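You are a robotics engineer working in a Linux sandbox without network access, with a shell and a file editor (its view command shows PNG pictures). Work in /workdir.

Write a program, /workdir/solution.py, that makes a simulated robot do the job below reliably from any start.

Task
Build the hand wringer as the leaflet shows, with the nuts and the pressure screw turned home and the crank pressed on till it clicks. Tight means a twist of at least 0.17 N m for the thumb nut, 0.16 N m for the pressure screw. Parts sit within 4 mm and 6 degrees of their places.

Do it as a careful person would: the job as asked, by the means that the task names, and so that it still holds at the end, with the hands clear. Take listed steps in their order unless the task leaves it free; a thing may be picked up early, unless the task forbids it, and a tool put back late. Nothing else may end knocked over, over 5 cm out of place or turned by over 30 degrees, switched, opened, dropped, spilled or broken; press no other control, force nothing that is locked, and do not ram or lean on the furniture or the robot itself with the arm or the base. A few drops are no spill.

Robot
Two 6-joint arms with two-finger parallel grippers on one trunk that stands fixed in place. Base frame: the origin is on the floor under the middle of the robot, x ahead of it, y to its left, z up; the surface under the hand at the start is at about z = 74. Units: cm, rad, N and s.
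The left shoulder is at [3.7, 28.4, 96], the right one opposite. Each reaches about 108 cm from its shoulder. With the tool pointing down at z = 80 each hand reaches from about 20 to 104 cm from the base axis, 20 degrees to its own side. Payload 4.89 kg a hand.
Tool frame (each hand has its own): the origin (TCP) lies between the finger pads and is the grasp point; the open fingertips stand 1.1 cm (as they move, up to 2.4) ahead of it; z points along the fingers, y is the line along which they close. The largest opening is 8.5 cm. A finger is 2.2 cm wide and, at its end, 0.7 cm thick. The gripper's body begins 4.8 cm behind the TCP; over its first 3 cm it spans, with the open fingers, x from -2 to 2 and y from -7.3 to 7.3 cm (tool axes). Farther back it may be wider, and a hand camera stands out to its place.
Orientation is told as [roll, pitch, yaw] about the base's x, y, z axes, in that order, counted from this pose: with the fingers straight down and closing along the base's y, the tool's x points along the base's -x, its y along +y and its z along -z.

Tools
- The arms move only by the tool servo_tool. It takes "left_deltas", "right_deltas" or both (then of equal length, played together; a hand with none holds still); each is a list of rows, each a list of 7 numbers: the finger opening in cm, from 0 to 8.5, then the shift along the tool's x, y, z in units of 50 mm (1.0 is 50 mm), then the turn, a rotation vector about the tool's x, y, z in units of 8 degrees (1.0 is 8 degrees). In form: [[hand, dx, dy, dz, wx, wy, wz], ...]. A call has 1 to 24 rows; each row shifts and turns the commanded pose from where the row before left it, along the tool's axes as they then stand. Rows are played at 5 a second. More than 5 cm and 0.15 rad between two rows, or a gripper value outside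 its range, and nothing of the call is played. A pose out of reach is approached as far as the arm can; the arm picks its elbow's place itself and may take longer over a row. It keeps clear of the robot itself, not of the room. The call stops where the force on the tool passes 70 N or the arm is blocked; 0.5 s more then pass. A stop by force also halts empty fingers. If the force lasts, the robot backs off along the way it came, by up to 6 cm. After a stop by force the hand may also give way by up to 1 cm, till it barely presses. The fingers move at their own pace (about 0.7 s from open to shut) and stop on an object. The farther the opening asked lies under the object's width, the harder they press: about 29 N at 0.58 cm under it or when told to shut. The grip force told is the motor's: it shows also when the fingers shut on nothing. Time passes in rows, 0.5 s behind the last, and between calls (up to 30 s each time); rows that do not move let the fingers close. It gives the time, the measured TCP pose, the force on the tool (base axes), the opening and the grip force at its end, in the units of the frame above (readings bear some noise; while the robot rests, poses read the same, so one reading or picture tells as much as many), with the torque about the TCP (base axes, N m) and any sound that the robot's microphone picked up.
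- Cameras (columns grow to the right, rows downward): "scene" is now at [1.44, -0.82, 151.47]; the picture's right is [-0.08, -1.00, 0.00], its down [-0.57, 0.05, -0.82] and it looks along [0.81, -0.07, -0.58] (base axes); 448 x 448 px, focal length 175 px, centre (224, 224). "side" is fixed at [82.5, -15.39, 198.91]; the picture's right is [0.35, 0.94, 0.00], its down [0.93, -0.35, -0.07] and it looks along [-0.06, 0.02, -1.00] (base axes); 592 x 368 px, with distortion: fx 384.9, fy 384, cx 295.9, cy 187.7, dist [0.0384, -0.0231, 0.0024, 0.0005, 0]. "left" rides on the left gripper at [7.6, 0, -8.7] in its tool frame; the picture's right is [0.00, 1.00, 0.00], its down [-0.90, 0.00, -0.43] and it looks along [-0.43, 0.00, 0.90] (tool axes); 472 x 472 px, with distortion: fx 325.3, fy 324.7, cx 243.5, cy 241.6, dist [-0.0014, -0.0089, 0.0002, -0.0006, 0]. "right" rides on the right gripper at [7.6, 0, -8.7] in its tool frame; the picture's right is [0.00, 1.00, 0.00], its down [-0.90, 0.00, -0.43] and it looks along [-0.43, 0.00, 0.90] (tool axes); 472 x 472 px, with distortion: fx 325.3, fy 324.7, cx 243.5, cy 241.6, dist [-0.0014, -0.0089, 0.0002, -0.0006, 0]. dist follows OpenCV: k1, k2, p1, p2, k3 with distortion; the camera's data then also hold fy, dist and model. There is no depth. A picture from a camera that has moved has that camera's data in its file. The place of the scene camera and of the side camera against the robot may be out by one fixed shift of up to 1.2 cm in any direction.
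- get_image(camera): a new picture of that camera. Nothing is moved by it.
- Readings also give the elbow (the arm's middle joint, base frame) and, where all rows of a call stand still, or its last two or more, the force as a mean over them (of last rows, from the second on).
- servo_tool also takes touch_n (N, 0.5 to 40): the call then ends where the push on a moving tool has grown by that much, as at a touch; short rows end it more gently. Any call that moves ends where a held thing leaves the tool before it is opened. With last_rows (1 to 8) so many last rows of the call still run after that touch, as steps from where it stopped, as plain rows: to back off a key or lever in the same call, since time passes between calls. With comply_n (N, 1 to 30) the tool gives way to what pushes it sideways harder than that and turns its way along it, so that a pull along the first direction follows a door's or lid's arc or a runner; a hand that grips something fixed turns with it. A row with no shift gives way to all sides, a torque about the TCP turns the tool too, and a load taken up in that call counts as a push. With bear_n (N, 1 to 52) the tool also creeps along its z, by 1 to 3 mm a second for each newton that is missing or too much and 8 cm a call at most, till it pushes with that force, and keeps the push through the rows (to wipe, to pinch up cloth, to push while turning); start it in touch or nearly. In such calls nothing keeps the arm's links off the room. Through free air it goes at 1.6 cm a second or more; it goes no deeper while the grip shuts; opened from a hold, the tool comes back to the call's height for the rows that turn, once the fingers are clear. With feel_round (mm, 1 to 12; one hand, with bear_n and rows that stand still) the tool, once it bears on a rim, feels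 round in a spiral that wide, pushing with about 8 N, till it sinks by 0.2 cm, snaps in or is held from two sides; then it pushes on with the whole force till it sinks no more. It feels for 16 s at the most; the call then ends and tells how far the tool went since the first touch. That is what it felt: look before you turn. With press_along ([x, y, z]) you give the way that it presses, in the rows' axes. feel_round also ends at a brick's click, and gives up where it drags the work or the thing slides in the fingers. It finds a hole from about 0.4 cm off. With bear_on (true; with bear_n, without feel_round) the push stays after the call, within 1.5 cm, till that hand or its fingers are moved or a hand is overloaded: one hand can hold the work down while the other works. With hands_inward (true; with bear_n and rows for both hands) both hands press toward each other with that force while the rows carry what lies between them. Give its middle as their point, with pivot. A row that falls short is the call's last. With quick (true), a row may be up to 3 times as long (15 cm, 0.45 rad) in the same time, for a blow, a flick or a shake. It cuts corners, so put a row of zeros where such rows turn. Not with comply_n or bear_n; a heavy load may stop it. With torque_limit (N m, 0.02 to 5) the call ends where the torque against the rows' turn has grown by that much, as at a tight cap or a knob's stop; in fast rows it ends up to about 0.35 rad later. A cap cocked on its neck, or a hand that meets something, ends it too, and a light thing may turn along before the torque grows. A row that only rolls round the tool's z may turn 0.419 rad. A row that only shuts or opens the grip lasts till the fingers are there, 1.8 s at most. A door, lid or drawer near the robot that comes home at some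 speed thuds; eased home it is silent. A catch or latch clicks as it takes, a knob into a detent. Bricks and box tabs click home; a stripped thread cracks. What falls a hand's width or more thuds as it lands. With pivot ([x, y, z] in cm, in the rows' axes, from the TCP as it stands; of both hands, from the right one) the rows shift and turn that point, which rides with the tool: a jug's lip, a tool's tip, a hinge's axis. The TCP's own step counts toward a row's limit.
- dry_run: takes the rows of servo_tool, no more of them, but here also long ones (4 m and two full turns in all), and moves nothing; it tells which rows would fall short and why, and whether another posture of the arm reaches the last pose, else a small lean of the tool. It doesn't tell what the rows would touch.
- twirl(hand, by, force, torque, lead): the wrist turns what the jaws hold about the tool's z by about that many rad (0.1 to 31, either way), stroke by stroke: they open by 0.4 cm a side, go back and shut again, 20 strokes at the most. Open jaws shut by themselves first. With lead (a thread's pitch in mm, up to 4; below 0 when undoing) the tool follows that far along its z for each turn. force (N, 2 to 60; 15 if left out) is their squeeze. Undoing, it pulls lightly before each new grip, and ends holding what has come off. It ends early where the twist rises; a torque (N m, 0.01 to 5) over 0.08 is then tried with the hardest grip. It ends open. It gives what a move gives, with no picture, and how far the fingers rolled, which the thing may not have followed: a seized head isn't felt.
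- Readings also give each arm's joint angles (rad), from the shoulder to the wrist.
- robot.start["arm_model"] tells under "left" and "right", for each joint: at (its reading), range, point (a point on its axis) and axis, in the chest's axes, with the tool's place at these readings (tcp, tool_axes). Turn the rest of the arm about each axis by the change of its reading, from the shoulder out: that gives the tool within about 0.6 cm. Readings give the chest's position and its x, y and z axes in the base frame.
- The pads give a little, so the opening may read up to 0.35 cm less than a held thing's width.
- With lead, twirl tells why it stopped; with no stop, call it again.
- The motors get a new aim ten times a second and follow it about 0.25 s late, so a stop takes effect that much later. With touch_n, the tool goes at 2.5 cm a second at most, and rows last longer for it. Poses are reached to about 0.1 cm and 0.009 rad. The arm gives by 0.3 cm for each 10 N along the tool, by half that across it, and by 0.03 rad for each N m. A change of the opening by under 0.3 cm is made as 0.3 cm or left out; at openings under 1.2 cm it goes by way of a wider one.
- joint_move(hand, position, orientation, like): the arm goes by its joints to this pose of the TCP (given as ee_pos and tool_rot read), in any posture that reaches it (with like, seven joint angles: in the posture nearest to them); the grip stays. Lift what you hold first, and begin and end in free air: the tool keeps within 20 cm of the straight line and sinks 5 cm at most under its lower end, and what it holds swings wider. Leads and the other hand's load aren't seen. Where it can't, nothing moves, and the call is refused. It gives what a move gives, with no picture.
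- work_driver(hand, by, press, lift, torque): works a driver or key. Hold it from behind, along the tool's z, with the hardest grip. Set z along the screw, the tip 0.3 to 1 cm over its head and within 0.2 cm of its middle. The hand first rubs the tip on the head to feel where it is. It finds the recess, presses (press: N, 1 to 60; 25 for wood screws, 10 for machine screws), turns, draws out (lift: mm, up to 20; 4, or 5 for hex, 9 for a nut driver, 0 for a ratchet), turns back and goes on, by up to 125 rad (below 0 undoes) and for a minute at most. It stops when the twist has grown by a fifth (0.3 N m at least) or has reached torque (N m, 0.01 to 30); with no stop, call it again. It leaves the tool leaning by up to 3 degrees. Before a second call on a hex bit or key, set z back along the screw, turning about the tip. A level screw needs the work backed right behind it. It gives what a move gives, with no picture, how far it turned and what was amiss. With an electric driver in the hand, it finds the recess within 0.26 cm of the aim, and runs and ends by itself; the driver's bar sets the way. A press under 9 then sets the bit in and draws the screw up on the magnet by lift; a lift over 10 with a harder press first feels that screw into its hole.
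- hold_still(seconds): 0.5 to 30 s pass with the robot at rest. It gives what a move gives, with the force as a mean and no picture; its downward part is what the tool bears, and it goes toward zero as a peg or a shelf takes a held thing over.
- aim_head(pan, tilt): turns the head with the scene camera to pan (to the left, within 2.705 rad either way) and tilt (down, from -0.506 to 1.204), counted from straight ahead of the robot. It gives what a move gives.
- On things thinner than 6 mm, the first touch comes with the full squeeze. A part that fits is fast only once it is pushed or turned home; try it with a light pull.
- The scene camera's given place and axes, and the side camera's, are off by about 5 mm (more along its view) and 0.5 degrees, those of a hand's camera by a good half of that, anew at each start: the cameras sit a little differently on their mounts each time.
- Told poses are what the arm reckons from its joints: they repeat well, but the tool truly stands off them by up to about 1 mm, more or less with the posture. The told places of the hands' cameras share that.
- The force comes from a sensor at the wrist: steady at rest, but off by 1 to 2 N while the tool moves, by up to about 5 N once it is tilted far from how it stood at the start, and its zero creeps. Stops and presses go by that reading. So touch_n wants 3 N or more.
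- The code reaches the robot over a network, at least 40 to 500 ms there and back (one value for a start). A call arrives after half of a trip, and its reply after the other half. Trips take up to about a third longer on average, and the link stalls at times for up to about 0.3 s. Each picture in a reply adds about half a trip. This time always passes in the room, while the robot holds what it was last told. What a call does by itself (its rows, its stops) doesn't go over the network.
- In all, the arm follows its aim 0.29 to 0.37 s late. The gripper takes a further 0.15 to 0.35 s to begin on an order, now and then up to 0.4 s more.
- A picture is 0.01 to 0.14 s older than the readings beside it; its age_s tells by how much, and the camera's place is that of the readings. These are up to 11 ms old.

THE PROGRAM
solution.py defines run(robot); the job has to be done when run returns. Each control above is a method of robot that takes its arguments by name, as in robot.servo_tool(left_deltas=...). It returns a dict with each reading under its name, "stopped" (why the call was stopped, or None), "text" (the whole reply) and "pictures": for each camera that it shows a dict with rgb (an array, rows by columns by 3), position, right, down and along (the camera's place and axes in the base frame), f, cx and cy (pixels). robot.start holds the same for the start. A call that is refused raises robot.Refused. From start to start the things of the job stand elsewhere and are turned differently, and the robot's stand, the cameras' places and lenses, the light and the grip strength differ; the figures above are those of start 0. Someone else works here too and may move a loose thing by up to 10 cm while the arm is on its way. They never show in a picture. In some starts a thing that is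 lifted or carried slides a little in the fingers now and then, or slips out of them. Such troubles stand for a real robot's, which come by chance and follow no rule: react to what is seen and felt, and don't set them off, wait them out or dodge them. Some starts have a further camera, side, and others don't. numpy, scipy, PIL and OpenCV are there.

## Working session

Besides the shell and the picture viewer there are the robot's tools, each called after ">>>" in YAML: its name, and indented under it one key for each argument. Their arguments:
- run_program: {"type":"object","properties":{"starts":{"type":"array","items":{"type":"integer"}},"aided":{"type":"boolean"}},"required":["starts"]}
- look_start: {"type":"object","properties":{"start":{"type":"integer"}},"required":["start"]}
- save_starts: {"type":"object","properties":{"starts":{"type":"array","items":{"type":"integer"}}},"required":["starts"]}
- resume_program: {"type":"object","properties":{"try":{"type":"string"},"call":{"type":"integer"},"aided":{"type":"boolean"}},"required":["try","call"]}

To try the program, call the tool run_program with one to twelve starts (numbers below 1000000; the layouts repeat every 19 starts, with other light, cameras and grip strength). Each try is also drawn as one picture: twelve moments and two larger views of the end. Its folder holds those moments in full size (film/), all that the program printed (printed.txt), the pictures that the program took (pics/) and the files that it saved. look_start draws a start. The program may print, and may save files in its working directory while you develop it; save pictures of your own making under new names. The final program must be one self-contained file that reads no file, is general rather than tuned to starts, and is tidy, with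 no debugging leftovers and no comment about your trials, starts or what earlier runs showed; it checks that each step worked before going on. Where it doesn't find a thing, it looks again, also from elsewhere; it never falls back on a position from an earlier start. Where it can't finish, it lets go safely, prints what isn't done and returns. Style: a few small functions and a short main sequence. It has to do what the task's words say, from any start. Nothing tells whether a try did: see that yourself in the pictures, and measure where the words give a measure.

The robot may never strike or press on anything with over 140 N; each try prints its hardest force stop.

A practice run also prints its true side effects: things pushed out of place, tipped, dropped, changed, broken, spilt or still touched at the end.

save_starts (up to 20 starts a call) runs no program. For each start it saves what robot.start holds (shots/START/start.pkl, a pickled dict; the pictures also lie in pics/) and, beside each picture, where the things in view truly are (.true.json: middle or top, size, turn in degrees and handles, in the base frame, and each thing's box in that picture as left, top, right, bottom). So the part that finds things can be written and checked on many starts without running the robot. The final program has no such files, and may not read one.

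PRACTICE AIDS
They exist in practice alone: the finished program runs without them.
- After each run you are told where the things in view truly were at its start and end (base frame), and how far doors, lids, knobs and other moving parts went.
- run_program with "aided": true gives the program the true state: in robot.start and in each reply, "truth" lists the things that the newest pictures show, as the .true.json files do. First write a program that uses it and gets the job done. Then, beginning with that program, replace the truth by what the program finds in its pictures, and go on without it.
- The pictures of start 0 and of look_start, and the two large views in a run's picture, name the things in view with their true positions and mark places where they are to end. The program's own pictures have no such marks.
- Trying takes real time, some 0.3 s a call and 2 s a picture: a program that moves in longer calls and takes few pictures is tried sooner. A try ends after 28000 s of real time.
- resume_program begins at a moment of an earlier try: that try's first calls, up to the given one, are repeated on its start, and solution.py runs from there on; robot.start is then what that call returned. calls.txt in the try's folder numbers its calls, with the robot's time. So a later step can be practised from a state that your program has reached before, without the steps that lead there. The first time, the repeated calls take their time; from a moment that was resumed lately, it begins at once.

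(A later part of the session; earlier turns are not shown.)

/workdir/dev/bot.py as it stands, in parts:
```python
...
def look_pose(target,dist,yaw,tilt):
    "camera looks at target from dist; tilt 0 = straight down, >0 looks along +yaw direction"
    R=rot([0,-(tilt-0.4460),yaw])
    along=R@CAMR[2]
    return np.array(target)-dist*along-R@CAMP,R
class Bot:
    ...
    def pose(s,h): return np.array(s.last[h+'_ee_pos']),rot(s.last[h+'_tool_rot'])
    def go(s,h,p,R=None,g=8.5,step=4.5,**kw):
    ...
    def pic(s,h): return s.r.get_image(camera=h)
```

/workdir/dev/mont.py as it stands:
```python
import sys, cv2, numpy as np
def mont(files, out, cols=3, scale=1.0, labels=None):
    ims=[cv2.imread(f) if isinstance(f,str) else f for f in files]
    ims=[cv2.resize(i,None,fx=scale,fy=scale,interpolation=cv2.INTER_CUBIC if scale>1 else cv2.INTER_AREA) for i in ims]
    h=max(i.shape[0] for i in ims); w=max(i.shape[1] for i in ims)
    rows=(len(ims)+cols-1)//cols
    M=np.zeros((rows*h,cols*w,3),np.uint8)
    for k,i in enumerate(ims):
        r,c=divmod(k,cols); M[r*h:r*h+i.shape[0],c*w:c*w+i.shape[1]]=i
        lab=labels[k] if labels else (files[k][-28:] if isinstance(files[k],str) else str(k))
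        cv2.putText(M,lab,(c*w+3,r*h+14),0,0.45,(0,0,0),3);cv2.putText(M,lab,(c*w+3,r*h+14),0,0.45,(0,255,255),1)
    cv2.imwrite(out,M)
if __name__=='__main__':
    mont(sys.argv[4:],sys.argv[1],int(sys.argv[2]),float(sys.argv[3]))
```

View /workdir/dev/tmp/a.png

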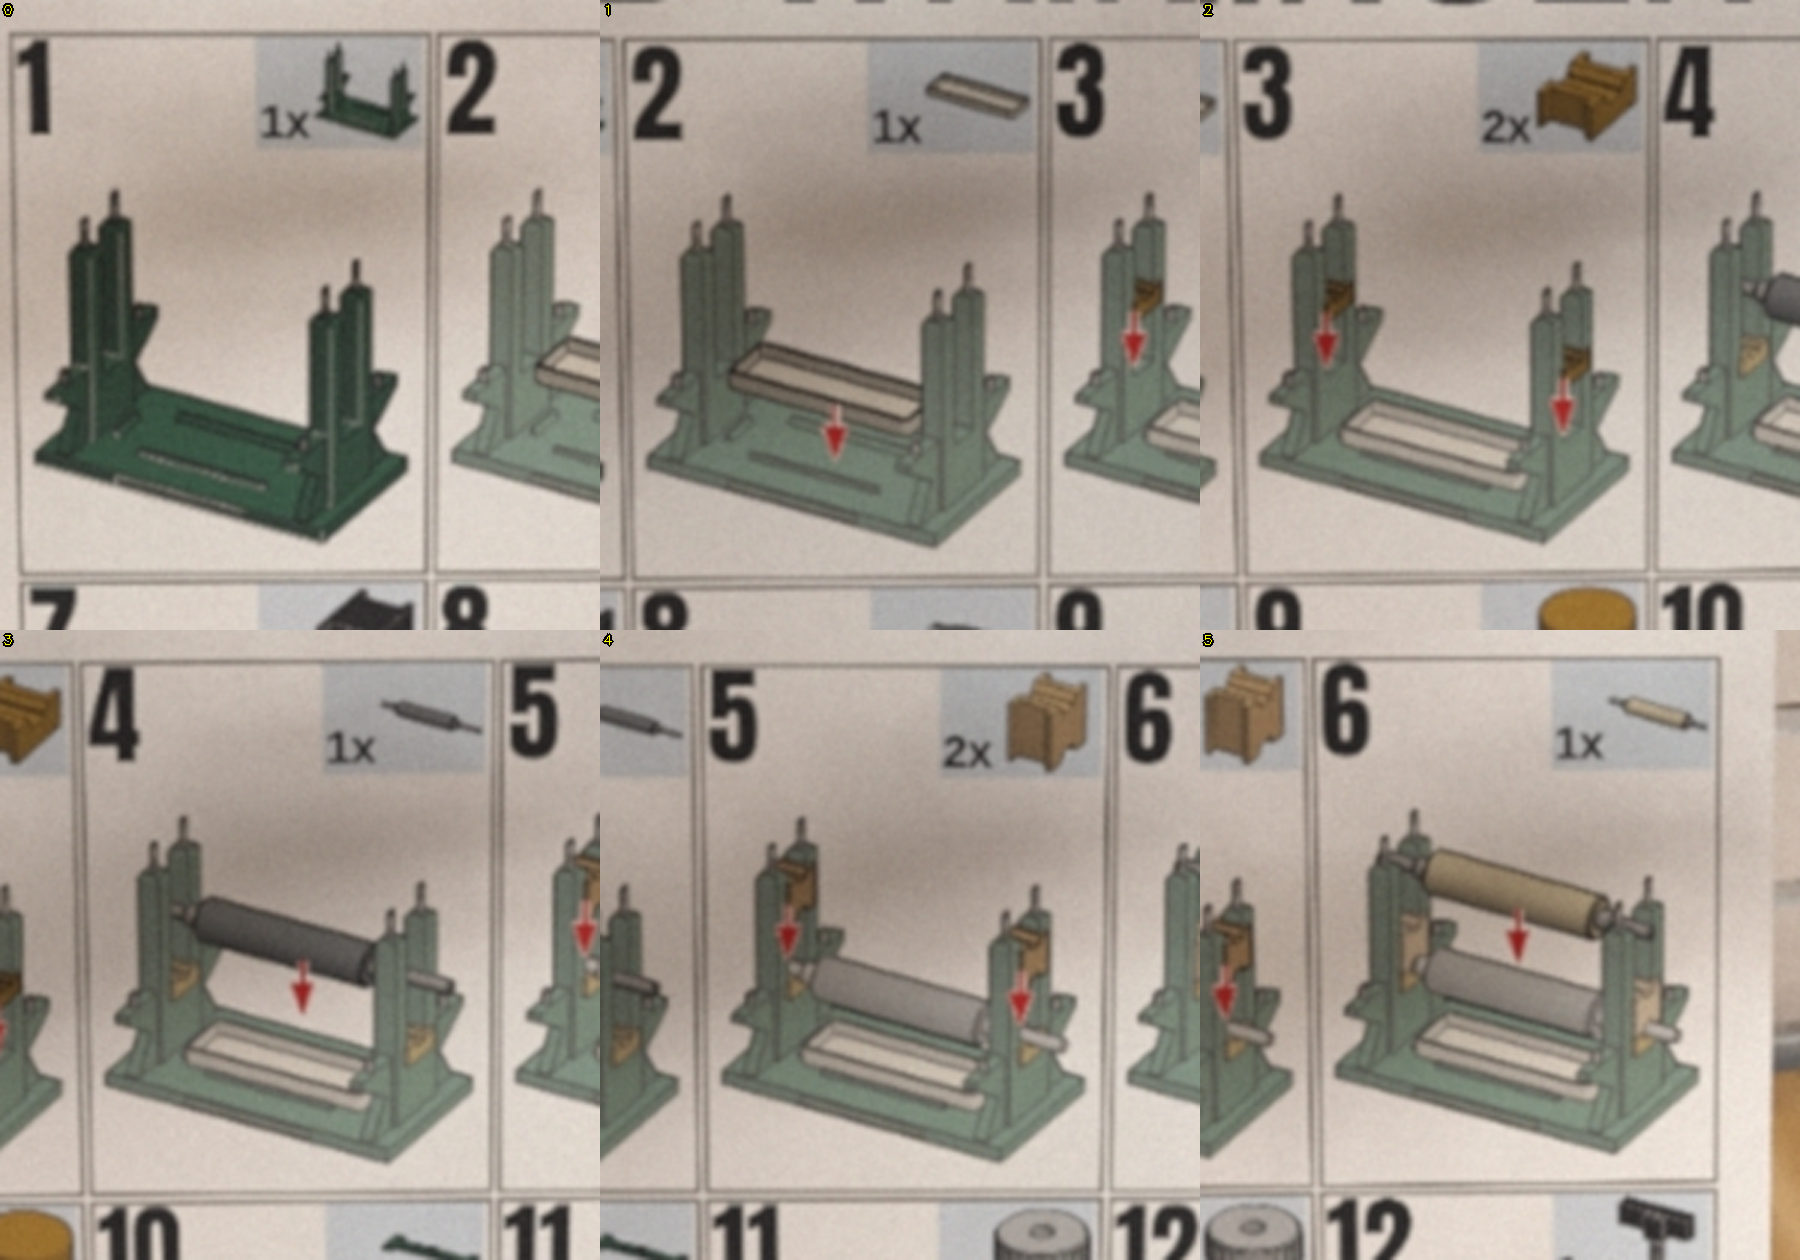

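View /workdir/dev/tmp/b.png

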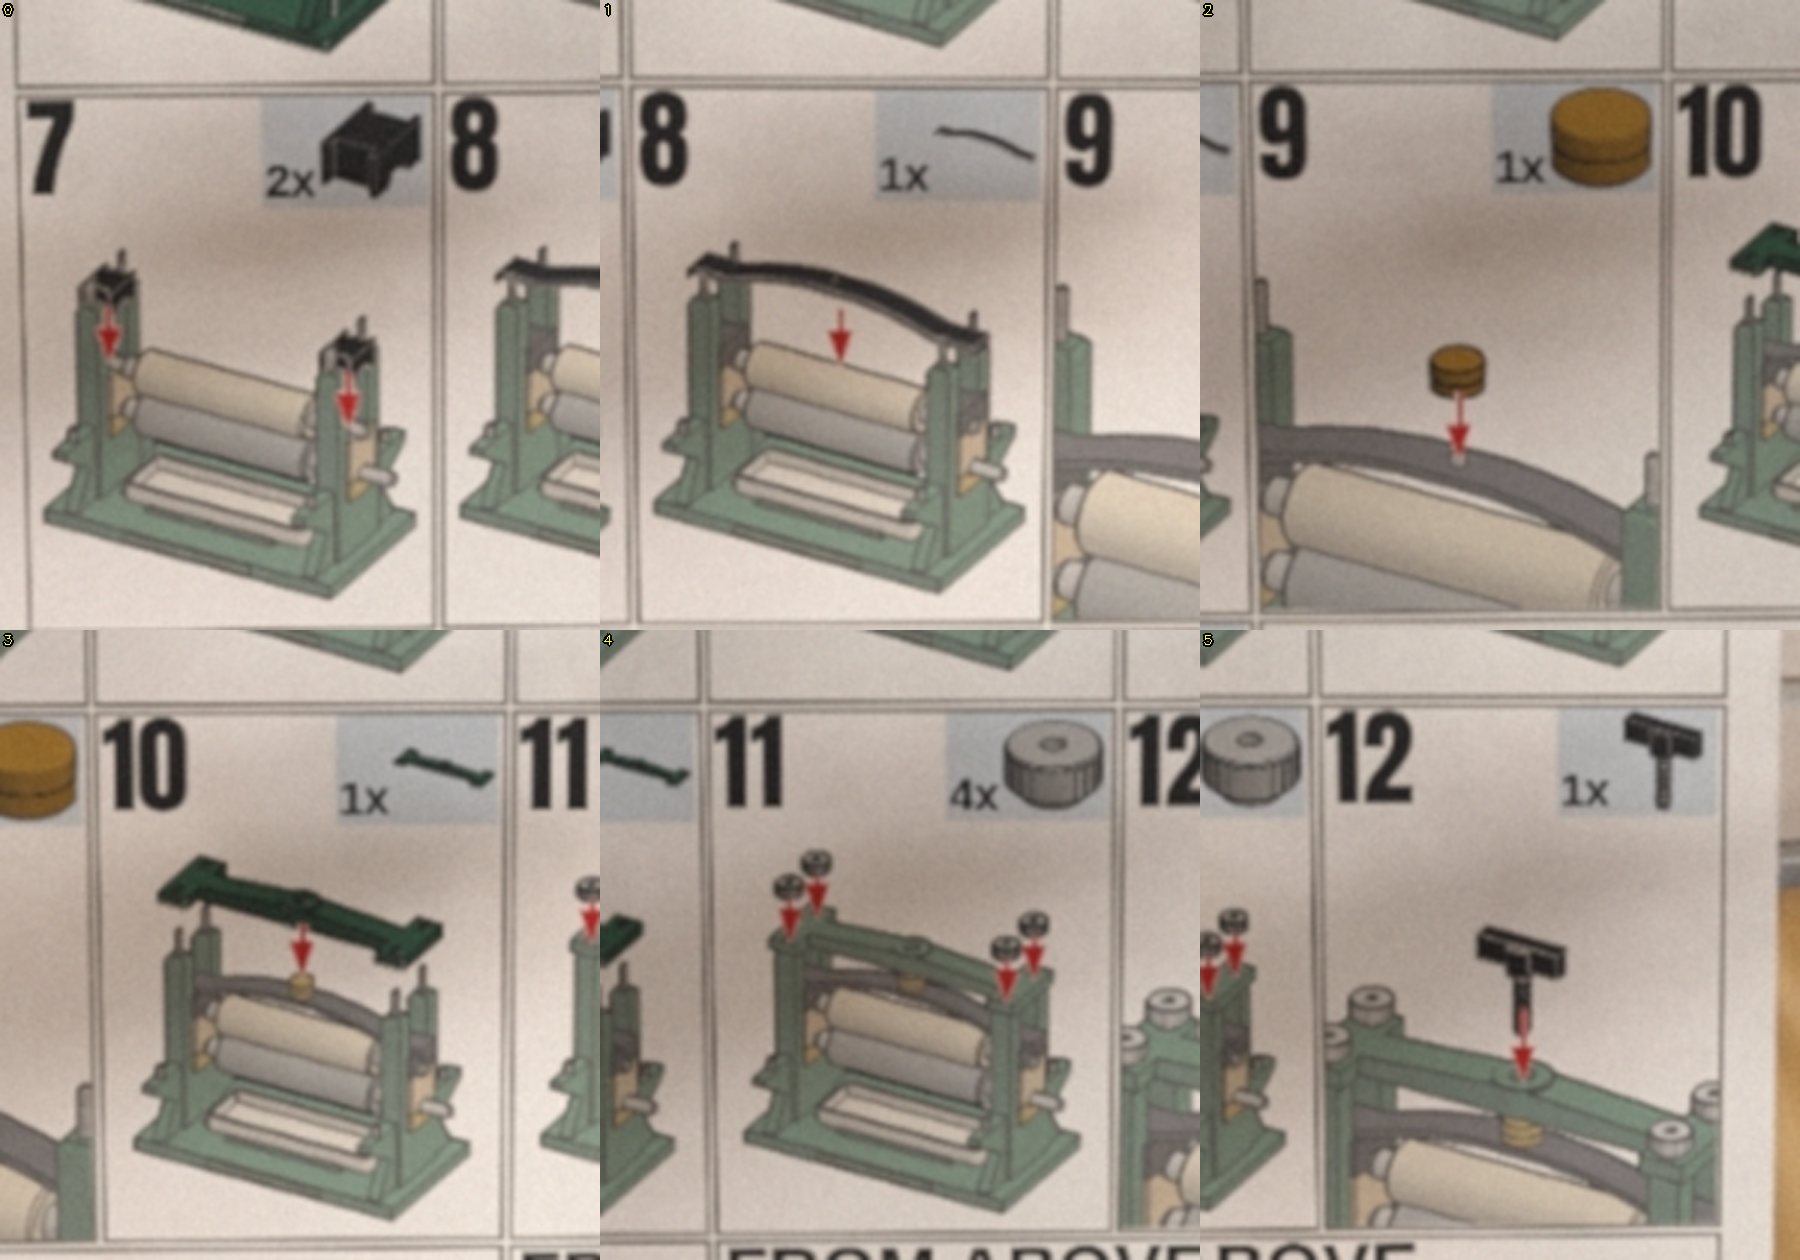

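View /workdir/dev/tmp/c.png

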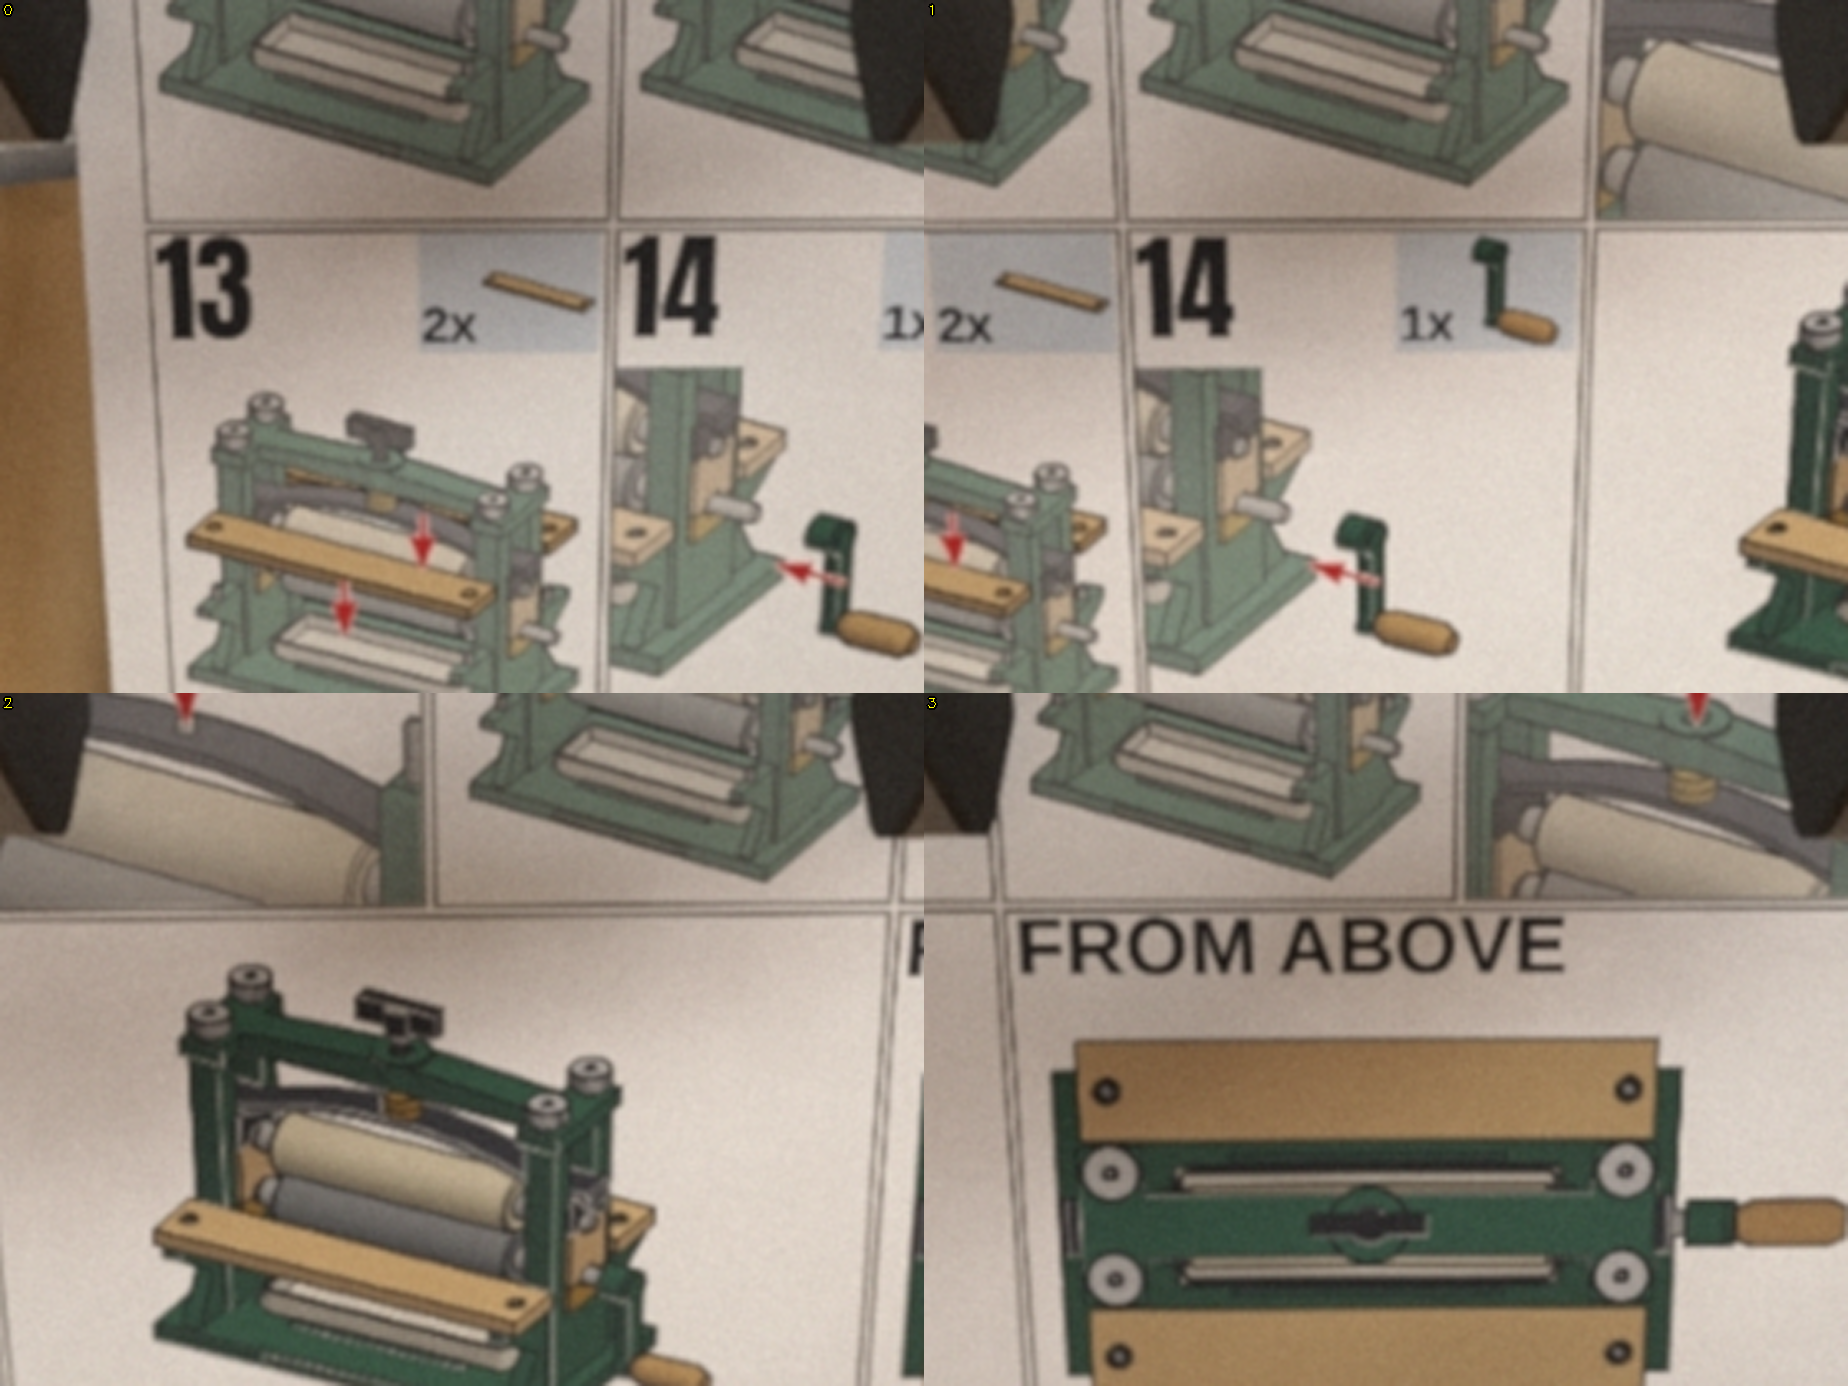

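```bash
cd /workdir; python3 - <<'E'
import sys; sys.path.insert(0,'dev')
from cam import *
from mont import mont
mont([f'shots/1/pics/000_{c}.png' for c in ('left','right')],'dev/tmp/a.png',2,2)
E
cat > solution.py <<'E'
import sys; sys.path.insert(0,'/workdir/dev')
from bot import *
def run(robot):
    b=Bot(robot)
    D=np.radians
    F=np.array([68.6,2.4,84])
    b.go('left',[50,55,115])
    def look(h,t,d,yaw,tilt,via=None):
        p,R=look_pose(t,d,D(yaw),D(tilt))
        if via:
            b.go(h,[*b.pose(h)[0][:2],via]); b.go(h,[p[0],p[1],via],R)
        b.go(h,p,R); b.pic(h)
    look('right',F,38,0,0)
    look('right',F,35,0,30)
    look('right',F,33,0,60)
    look('right',F+[0,0,-3],30,0,80)
    look('right',F,35,45,50)
    look('right',F+[0,-11,0],28,90,50)
    look('right',F+[0,-11,0],28,90,80)
    look('right',F+[0,-11,0],30,92,20)
    look('right',F+[0,-11,10],17,92,0)
    look('right',F+[0,-11,10],17,92,30)
    look('right',F+[0,-11,10],17,2,30)
    look('right',F+[0,11,10],17,2,30)
    look('right',F+[0,11,10],17,2,0)
    look('right',F+[0,0,-8],22,2,10,via=105)
    look('right',F+[0,11,-2],22,80,45,via=105)
    look('right',F,38,150,30,via=110)
    look('right',F,38,0,20,via=110)
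    look('right',F,35,-45,40,via=110)
    look('right',F+[0,11,0],30,-88,40,via=110)
E
```

```text
(no output)
```

>>> run_program:
  starts: [1]
  aided: true

```text
start 1: the program ran to its end; ended at 71 s after 51 calls; force stops 0; side effects: none; picture: runs/004_start1/film.png
truly, at the start (base frame, cm): wringer frame middle [68.6, 2.4, 84.9], turned -88.0 degrees; drip pan middle [48.8, -28.8, 74.9], turned 6.0 degrees; bronze bearing middle [46.5, 15.3, 74.9], turned -83.0 degrees; bronze bearing middle [43.5, -18.8, 74.9], turned -106.0 degrees; middle bearing middle [50.5, -10.5, 75.9], turned -165.0 degrees; middle bearing middle [49.5, 9.3, 75.9], turned -81.0 degrees; top bearing middle [42.2, 4.1, 75.1], turned -89.0 degrees; top bearing middle [43.4, -11.9, 75.1], turned -109.0 degrees; drive roller middle [59.1, 22.0, 76.7], turned 90.0 degrees; top roller middle [57.8, 29.0, 76.7], turned -90.0 degrees; leaf spring middle [59.7, 54.5, 75.6], turned 139.0 degrees; thrust cup middle [83.4, -35.8, 74.7], turned 169.0 degrees; top bridge middle [57.2, 38.8, 75.0], turned 1.0 degrees; feed board middle [56.9, -36.7, 74.5], turned -1.0 degrees; feed board middle [64.4, -49.0, 74.5], turned 4.0 degrees; thumb nut middle [39.7, 14.5, 74.7], turned -106.0 degrees
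truly, at the end (base frame, cm): wringer frame middle [68.6, 2.4, 84.9], turned -88.0 degrees; drip pan middle [48.8, -28.8, 74.9], turned 6.0 degrees; bronze bearing middle [46.5, 15.3, 74.9], turned -83.0 degrees; bronze bearing middle [43.5, -18.8, 74.9], turned -106.0 degrees; middle bearing middle [50.5, -10.5, 75.9], turned -165.0 degrees; middle bearing middle [49.5, 9.3, 75.9], turned -81.0 degrees; top bearing middle [42.2, 4.1, 75.1], turned -89.0 degrees; top bearing middle [43.4, -11.9, 75.1], turned -109.0 degrees; drive roller middle [59.1, 22.0, 76.7], turned 90.0 degrees; top roller middle [57.8, 29.0, 76.7], turned -90.0 degrees; leaf spring middle [59.7, 54.5, 75.6], turned 139.0 degrees; thrust cup middle [83.4, -35.8, 74.7], turned 169.0 degrees; top bridge middle [57.2, 38.8, 75.0], turned 1.0 degrees; feed board middle [56.9, -36.7, 74.5], turned -1.0 degrees; feed board middle [64.4, -49.0, 74.5], turned 4.0 degrees; thumb nut middle [39.7, 14.5, 74.7], turned -106.0 degrees
nt [ 68.72 -12.14 102.8 ] got [68.73, -12.21, 102.83] [-0.002, 0.094, 1.602] [0.0, -0.2, 0.2] None
right want [68.49 -5.5  99.87] got [68.49, -5.61, 99.91] [0.0, 0.447, 1.609] [1.3, 0.0, 0.0] None
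right want [ 68.61  -8.85 100.64] got [68.68, -8.73, 100.59] [0.004, -0.078, 1.6] [-0.2, 0.7, -0.1] None
right want [ 68.35  -8.61 100.64] got [68.32, -8.58, 100.58] [0.0, -0.08, 0.037] [0.3, -0.2, 0.1] None
right want [ 68.35  13.39 100.64] got [68.34, 13.28, 100.71] [0.002, -0.08, 0.038] [0.3, 0.3, -0.3] None
right want [71.7  13.51 99.87] got [69.67, 13.42, 100.29] [0.002, 0.143, 0.037] [0.7, -0.2, 0.8] None
right want [ 69.67  13.42 105.  ] got [69.48, 13.25, 101.38] [0.003, 0.139, 0.037] [0.8, -0.3, 0.3] None
right want [ 69.77   2.44 105.  ] got [69.74, 2.48, 104.97] [0.005, 0.265, 0.031] [0.5, -0.2, 1.1] None
right want [69.77  2.44 87.25] got [69.67, 2.39, 87.2] [-0.008, 0.276, 0.038] [0.4, -0.8, 1.4] None
right want [ 69.67   2.39 105.  ] got [69.76, 2.31, 104.92] [-0.007, 0.278, 0.038] [0.4, -0.6, 1.2] None
right want [ 67.65   7.99 105.  ] got [67.67, 7.96, 105.03] [0.005, -0.342, 1.391] [-0.4, -0.3, 0.6] None
right want [67.65  7.99 91.88] got [67.65, 7.96, 92.02] [-0.002, -0.342, 1.393] [-0.4, 0.1, 0.7] None
right want [ 67.65   7.96 110.  ] got [67.64, 8.05, 109.93] [-0.002, -0.342, 1.393] [-0.3, -0.1, -0.1] None
right want [ 77.91  -2.98 110.  ] got [77.96, -2.89, 110.13] [0.002, -0.071, 2.622] [-0.2, -0.1, 0.5] None
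right want [ 77.91  -2.98 108.82] got [77.85, -3.01, 108.86] [0.002, -0.086, 2.62] [0.5, -0.1, 0.6] None
right want [ 77.85  -3.01 110.  ] got [77.9, -2.97, 109.99] [0.0, -0.084, 2.62] [0.3, 0.0, -0.2] None
right want [ 62.32   2.4  110.  ] got [62.31, 2.45, 109.85] [0.0, 0.092, -0.007] [0.5, -0.2, 0.7] None
right want [ 62.32   2.4  110.31] got [62.33, 2.37, 110.37] [0.0, 0.103, 0.005] [0.4, -0.1, 0.0] None
right want [ 62.33   2.37 110.  ] got [62.31, 2.36, 109.97] [-0.001, 0.103, 0.007] [0.5, -0.3, 0.5] None
right want [ 59.43  11.57 110.  ] got [59.45, 11.56, 109.93] [0.002, -0.253, -0.789] [0.7, 0.0, -0.8] None
right want [ 59.43  11.57 104.28] got [59.49, 11.54, 104.35] [0.002, -0.253, -0.787] [0.5, 0.5, 0.1] None
right want [ 59.49  11.54 110.  ] got [59.47, 11.57, 109.93] [0.002, -0.251, -0.787] [0.7, 0.6, -1.0] None
right want [ 68.26  23.15 110.  ] got [62.98, 16.33, 109.87] [0.009, -0.256, -1.098] [0.9, 0.2, -0.6] None
right want [ 68.26  23.15 100.45] got [63.07, 16.39, 109.58] [0.009, -0.257, -1.105] [1.0, 0.1, -0.2] None
```

View /workdir/dev/tmp/a.png

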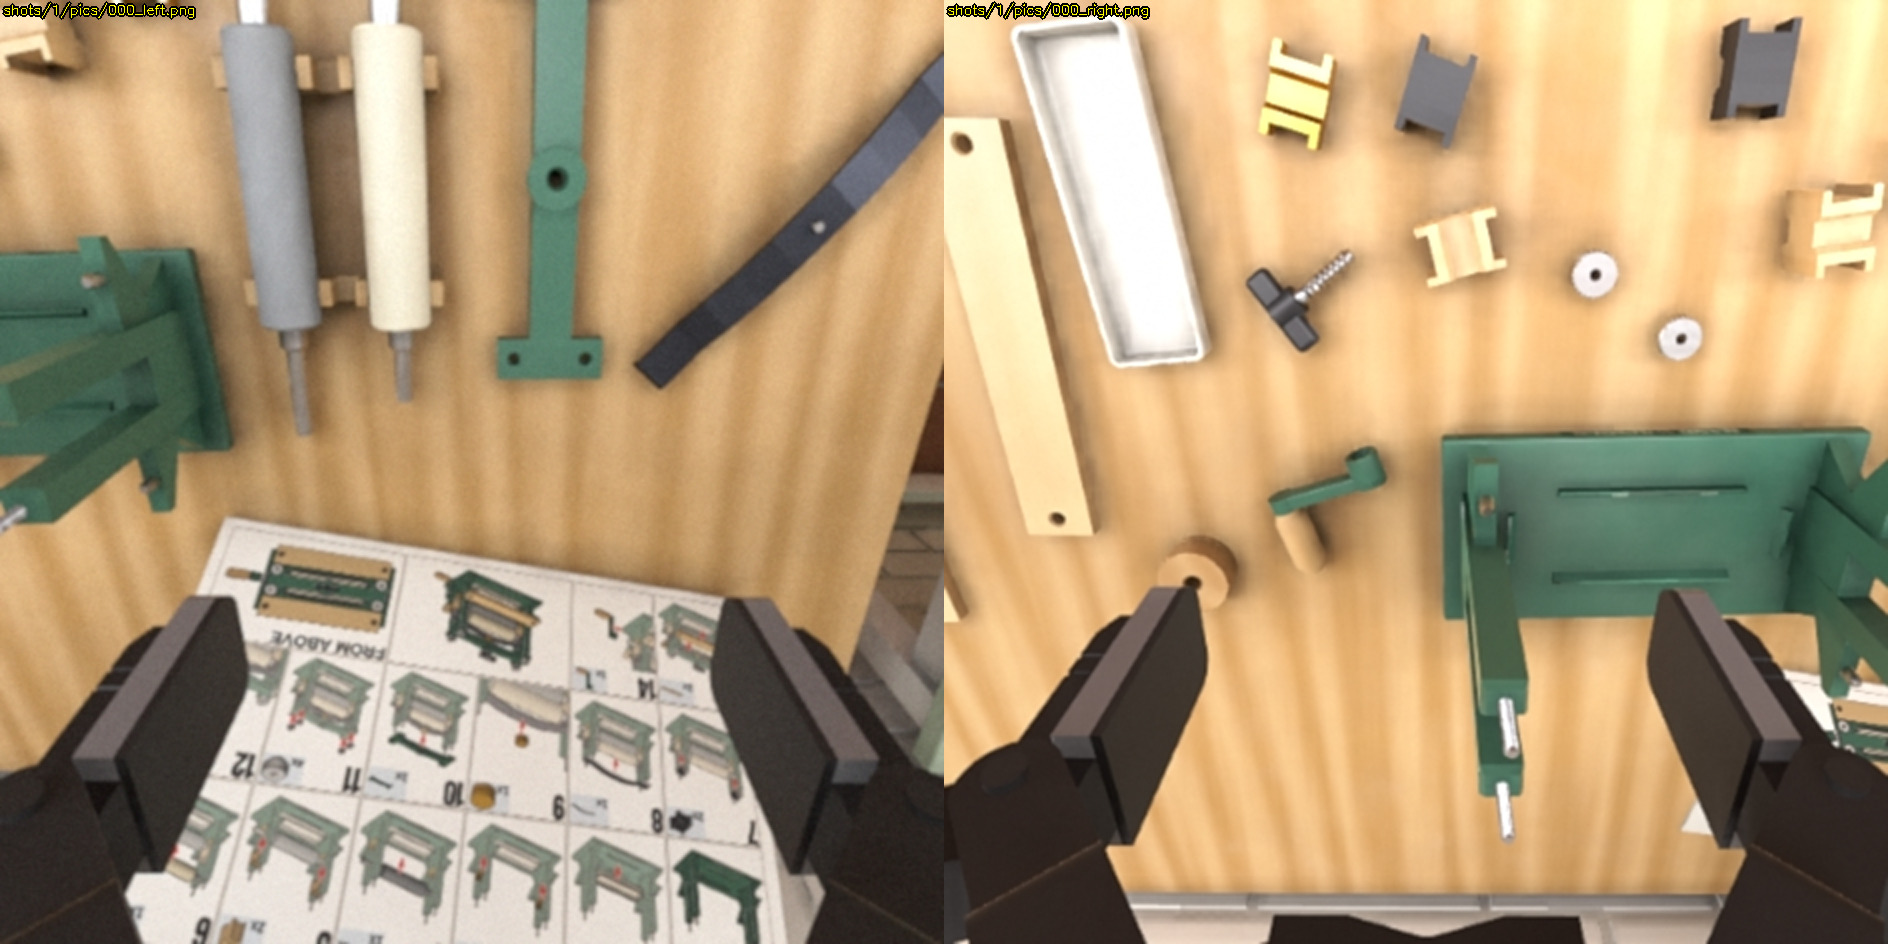

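```bash
cd /workdir; cut -c1-200 runs/004_start1/printed.txt | head -20; python3 - <<'E'
import cv2,sys,glob
sys.path.insert(0,'dev')
from mont import mont
fs=sorted(glob.glob('runs/004_start1/pics/*_right.png'))[1:]
ims=[cv2.rotate(cv2.imread(f),cv2.ROTATE_180) for f in fs]
L=[f[-13:] for f in fs]
mont(ims[:9],'dev/tmp/a.png',3,1.3,L)
mont(ims[9:18],'dev/tmp/b.png',3,1.3,L[9:])
E
```

```text
left want [ 50.  55. 115.] got [49.91, 55.06, 114.97] [-0.003, -0.003, 0.0] [-0.3, -0.2, -0.2] None
right want [ 71.7    2.4  110.87] got [68.31, -0.36, 109.53] [0.002, 0.353, 0.004] [0.3, -0.5, 1.3] None
right want [ 59.35   2.4  106.23] got [59.38, 2.33, 106.17] [-0.005, -0.073, 0.0] [0.4, 0.0, 0.1] None
right want [51.21  2.4  97.62] got [51.19, 2.46, 97.68] [0.007, -0.604, -0.009] [-0.4, 1.6, -2.0] None
right want [50.55  2.4  87.33] got [50.53, 2.41, 87.45] [-0.002, -0.949, 0.007] [-1.1, 1.9, -2.2] None
right want [ 57.08  -9.12 101.72] got [57.04, -9.14, 101.69] [-0.002, -0.427, 0.784] [-0.6, 1.1, -0.6] None
right want [ 68.6  -19.53  97.22] got [68.56, -19.57, 97.15] [0.004, -0.424, 1.569] [-0.8, 0.1, 1.0] None
right want [ 68.6  -24.68  89.99] got [68.67, -24.59, 90.0] [-0.005, -0.951, 1.578] [-2.4, 0.2, 1.7] None
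right want [ 68.72 -12.14 102.8 ] got [68.73, -12.21, 102.83] [-0.002, 0.094, 1.602] [0.0, -0.2, 0.2] None
right want [68.49 -5.5  99.87] got [68.49, -5.61, 99.91] [0.0, 0.447, 1.609] [1.3, 0.0, 0.0] None
right want [ 68.61  -8.85 100.64] got [68.68, -8.73, 100.59] [0.004, -0.078, 1.6] [-0.2, 0.7, -0.1] None
right want [ 68.35  -8.61 100.64] got [68.32, -8.58, 100.58] [0.0, -0.08, 0.037] [0.3, -0.2, 0.1] None
right want [ 68.35  13.39 100.64] got [68.34, 13.28, 100.71] [0.002, -0.08, 0.038] [0.3, 0.3, -0.3] None
right want [71.7  13.51 99.87] got [69.67, 13.42, 100.29] [0.002, 0.143, 0.037] [0.7, -0.2, 0.8] None
right want [ 69.67  13.42 105.  ] got [69.48, 13.25, 101.38] [0.003, 0.139, 0.037] [0.8, -0.3, 0.3] None
right want [ 69.77   2.44 105.  ] got [69.74, 2.48, 104.97] [0.005, 0.265, 0.031] [0.5, -0.2, 1.1] None
right want [69.77  2.44 87.25] got [69.67, 2.39, 87.2] [-0.008, 0.276, 0.038] [0.4, -0.8, 1.4] None
right want [ 69.67   2.39 105.  ] got [69.76, 2.31, 104.92] [-0.007, 0.278, 0.038] [0.4, -0.6, 1.2] None
right want [ 67.65   7.99 105.  ] got [67.67, 7.96, 105.03] [0.005, -0.342, 1.391] [-0.4, -0.3, 0.6] None
right want [67.65  7.99 91.88] got [67.65, 7.96, 92.02] [-0.002, -0.342, 1.393] [-0.4, 0.1, 0.7] None
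```

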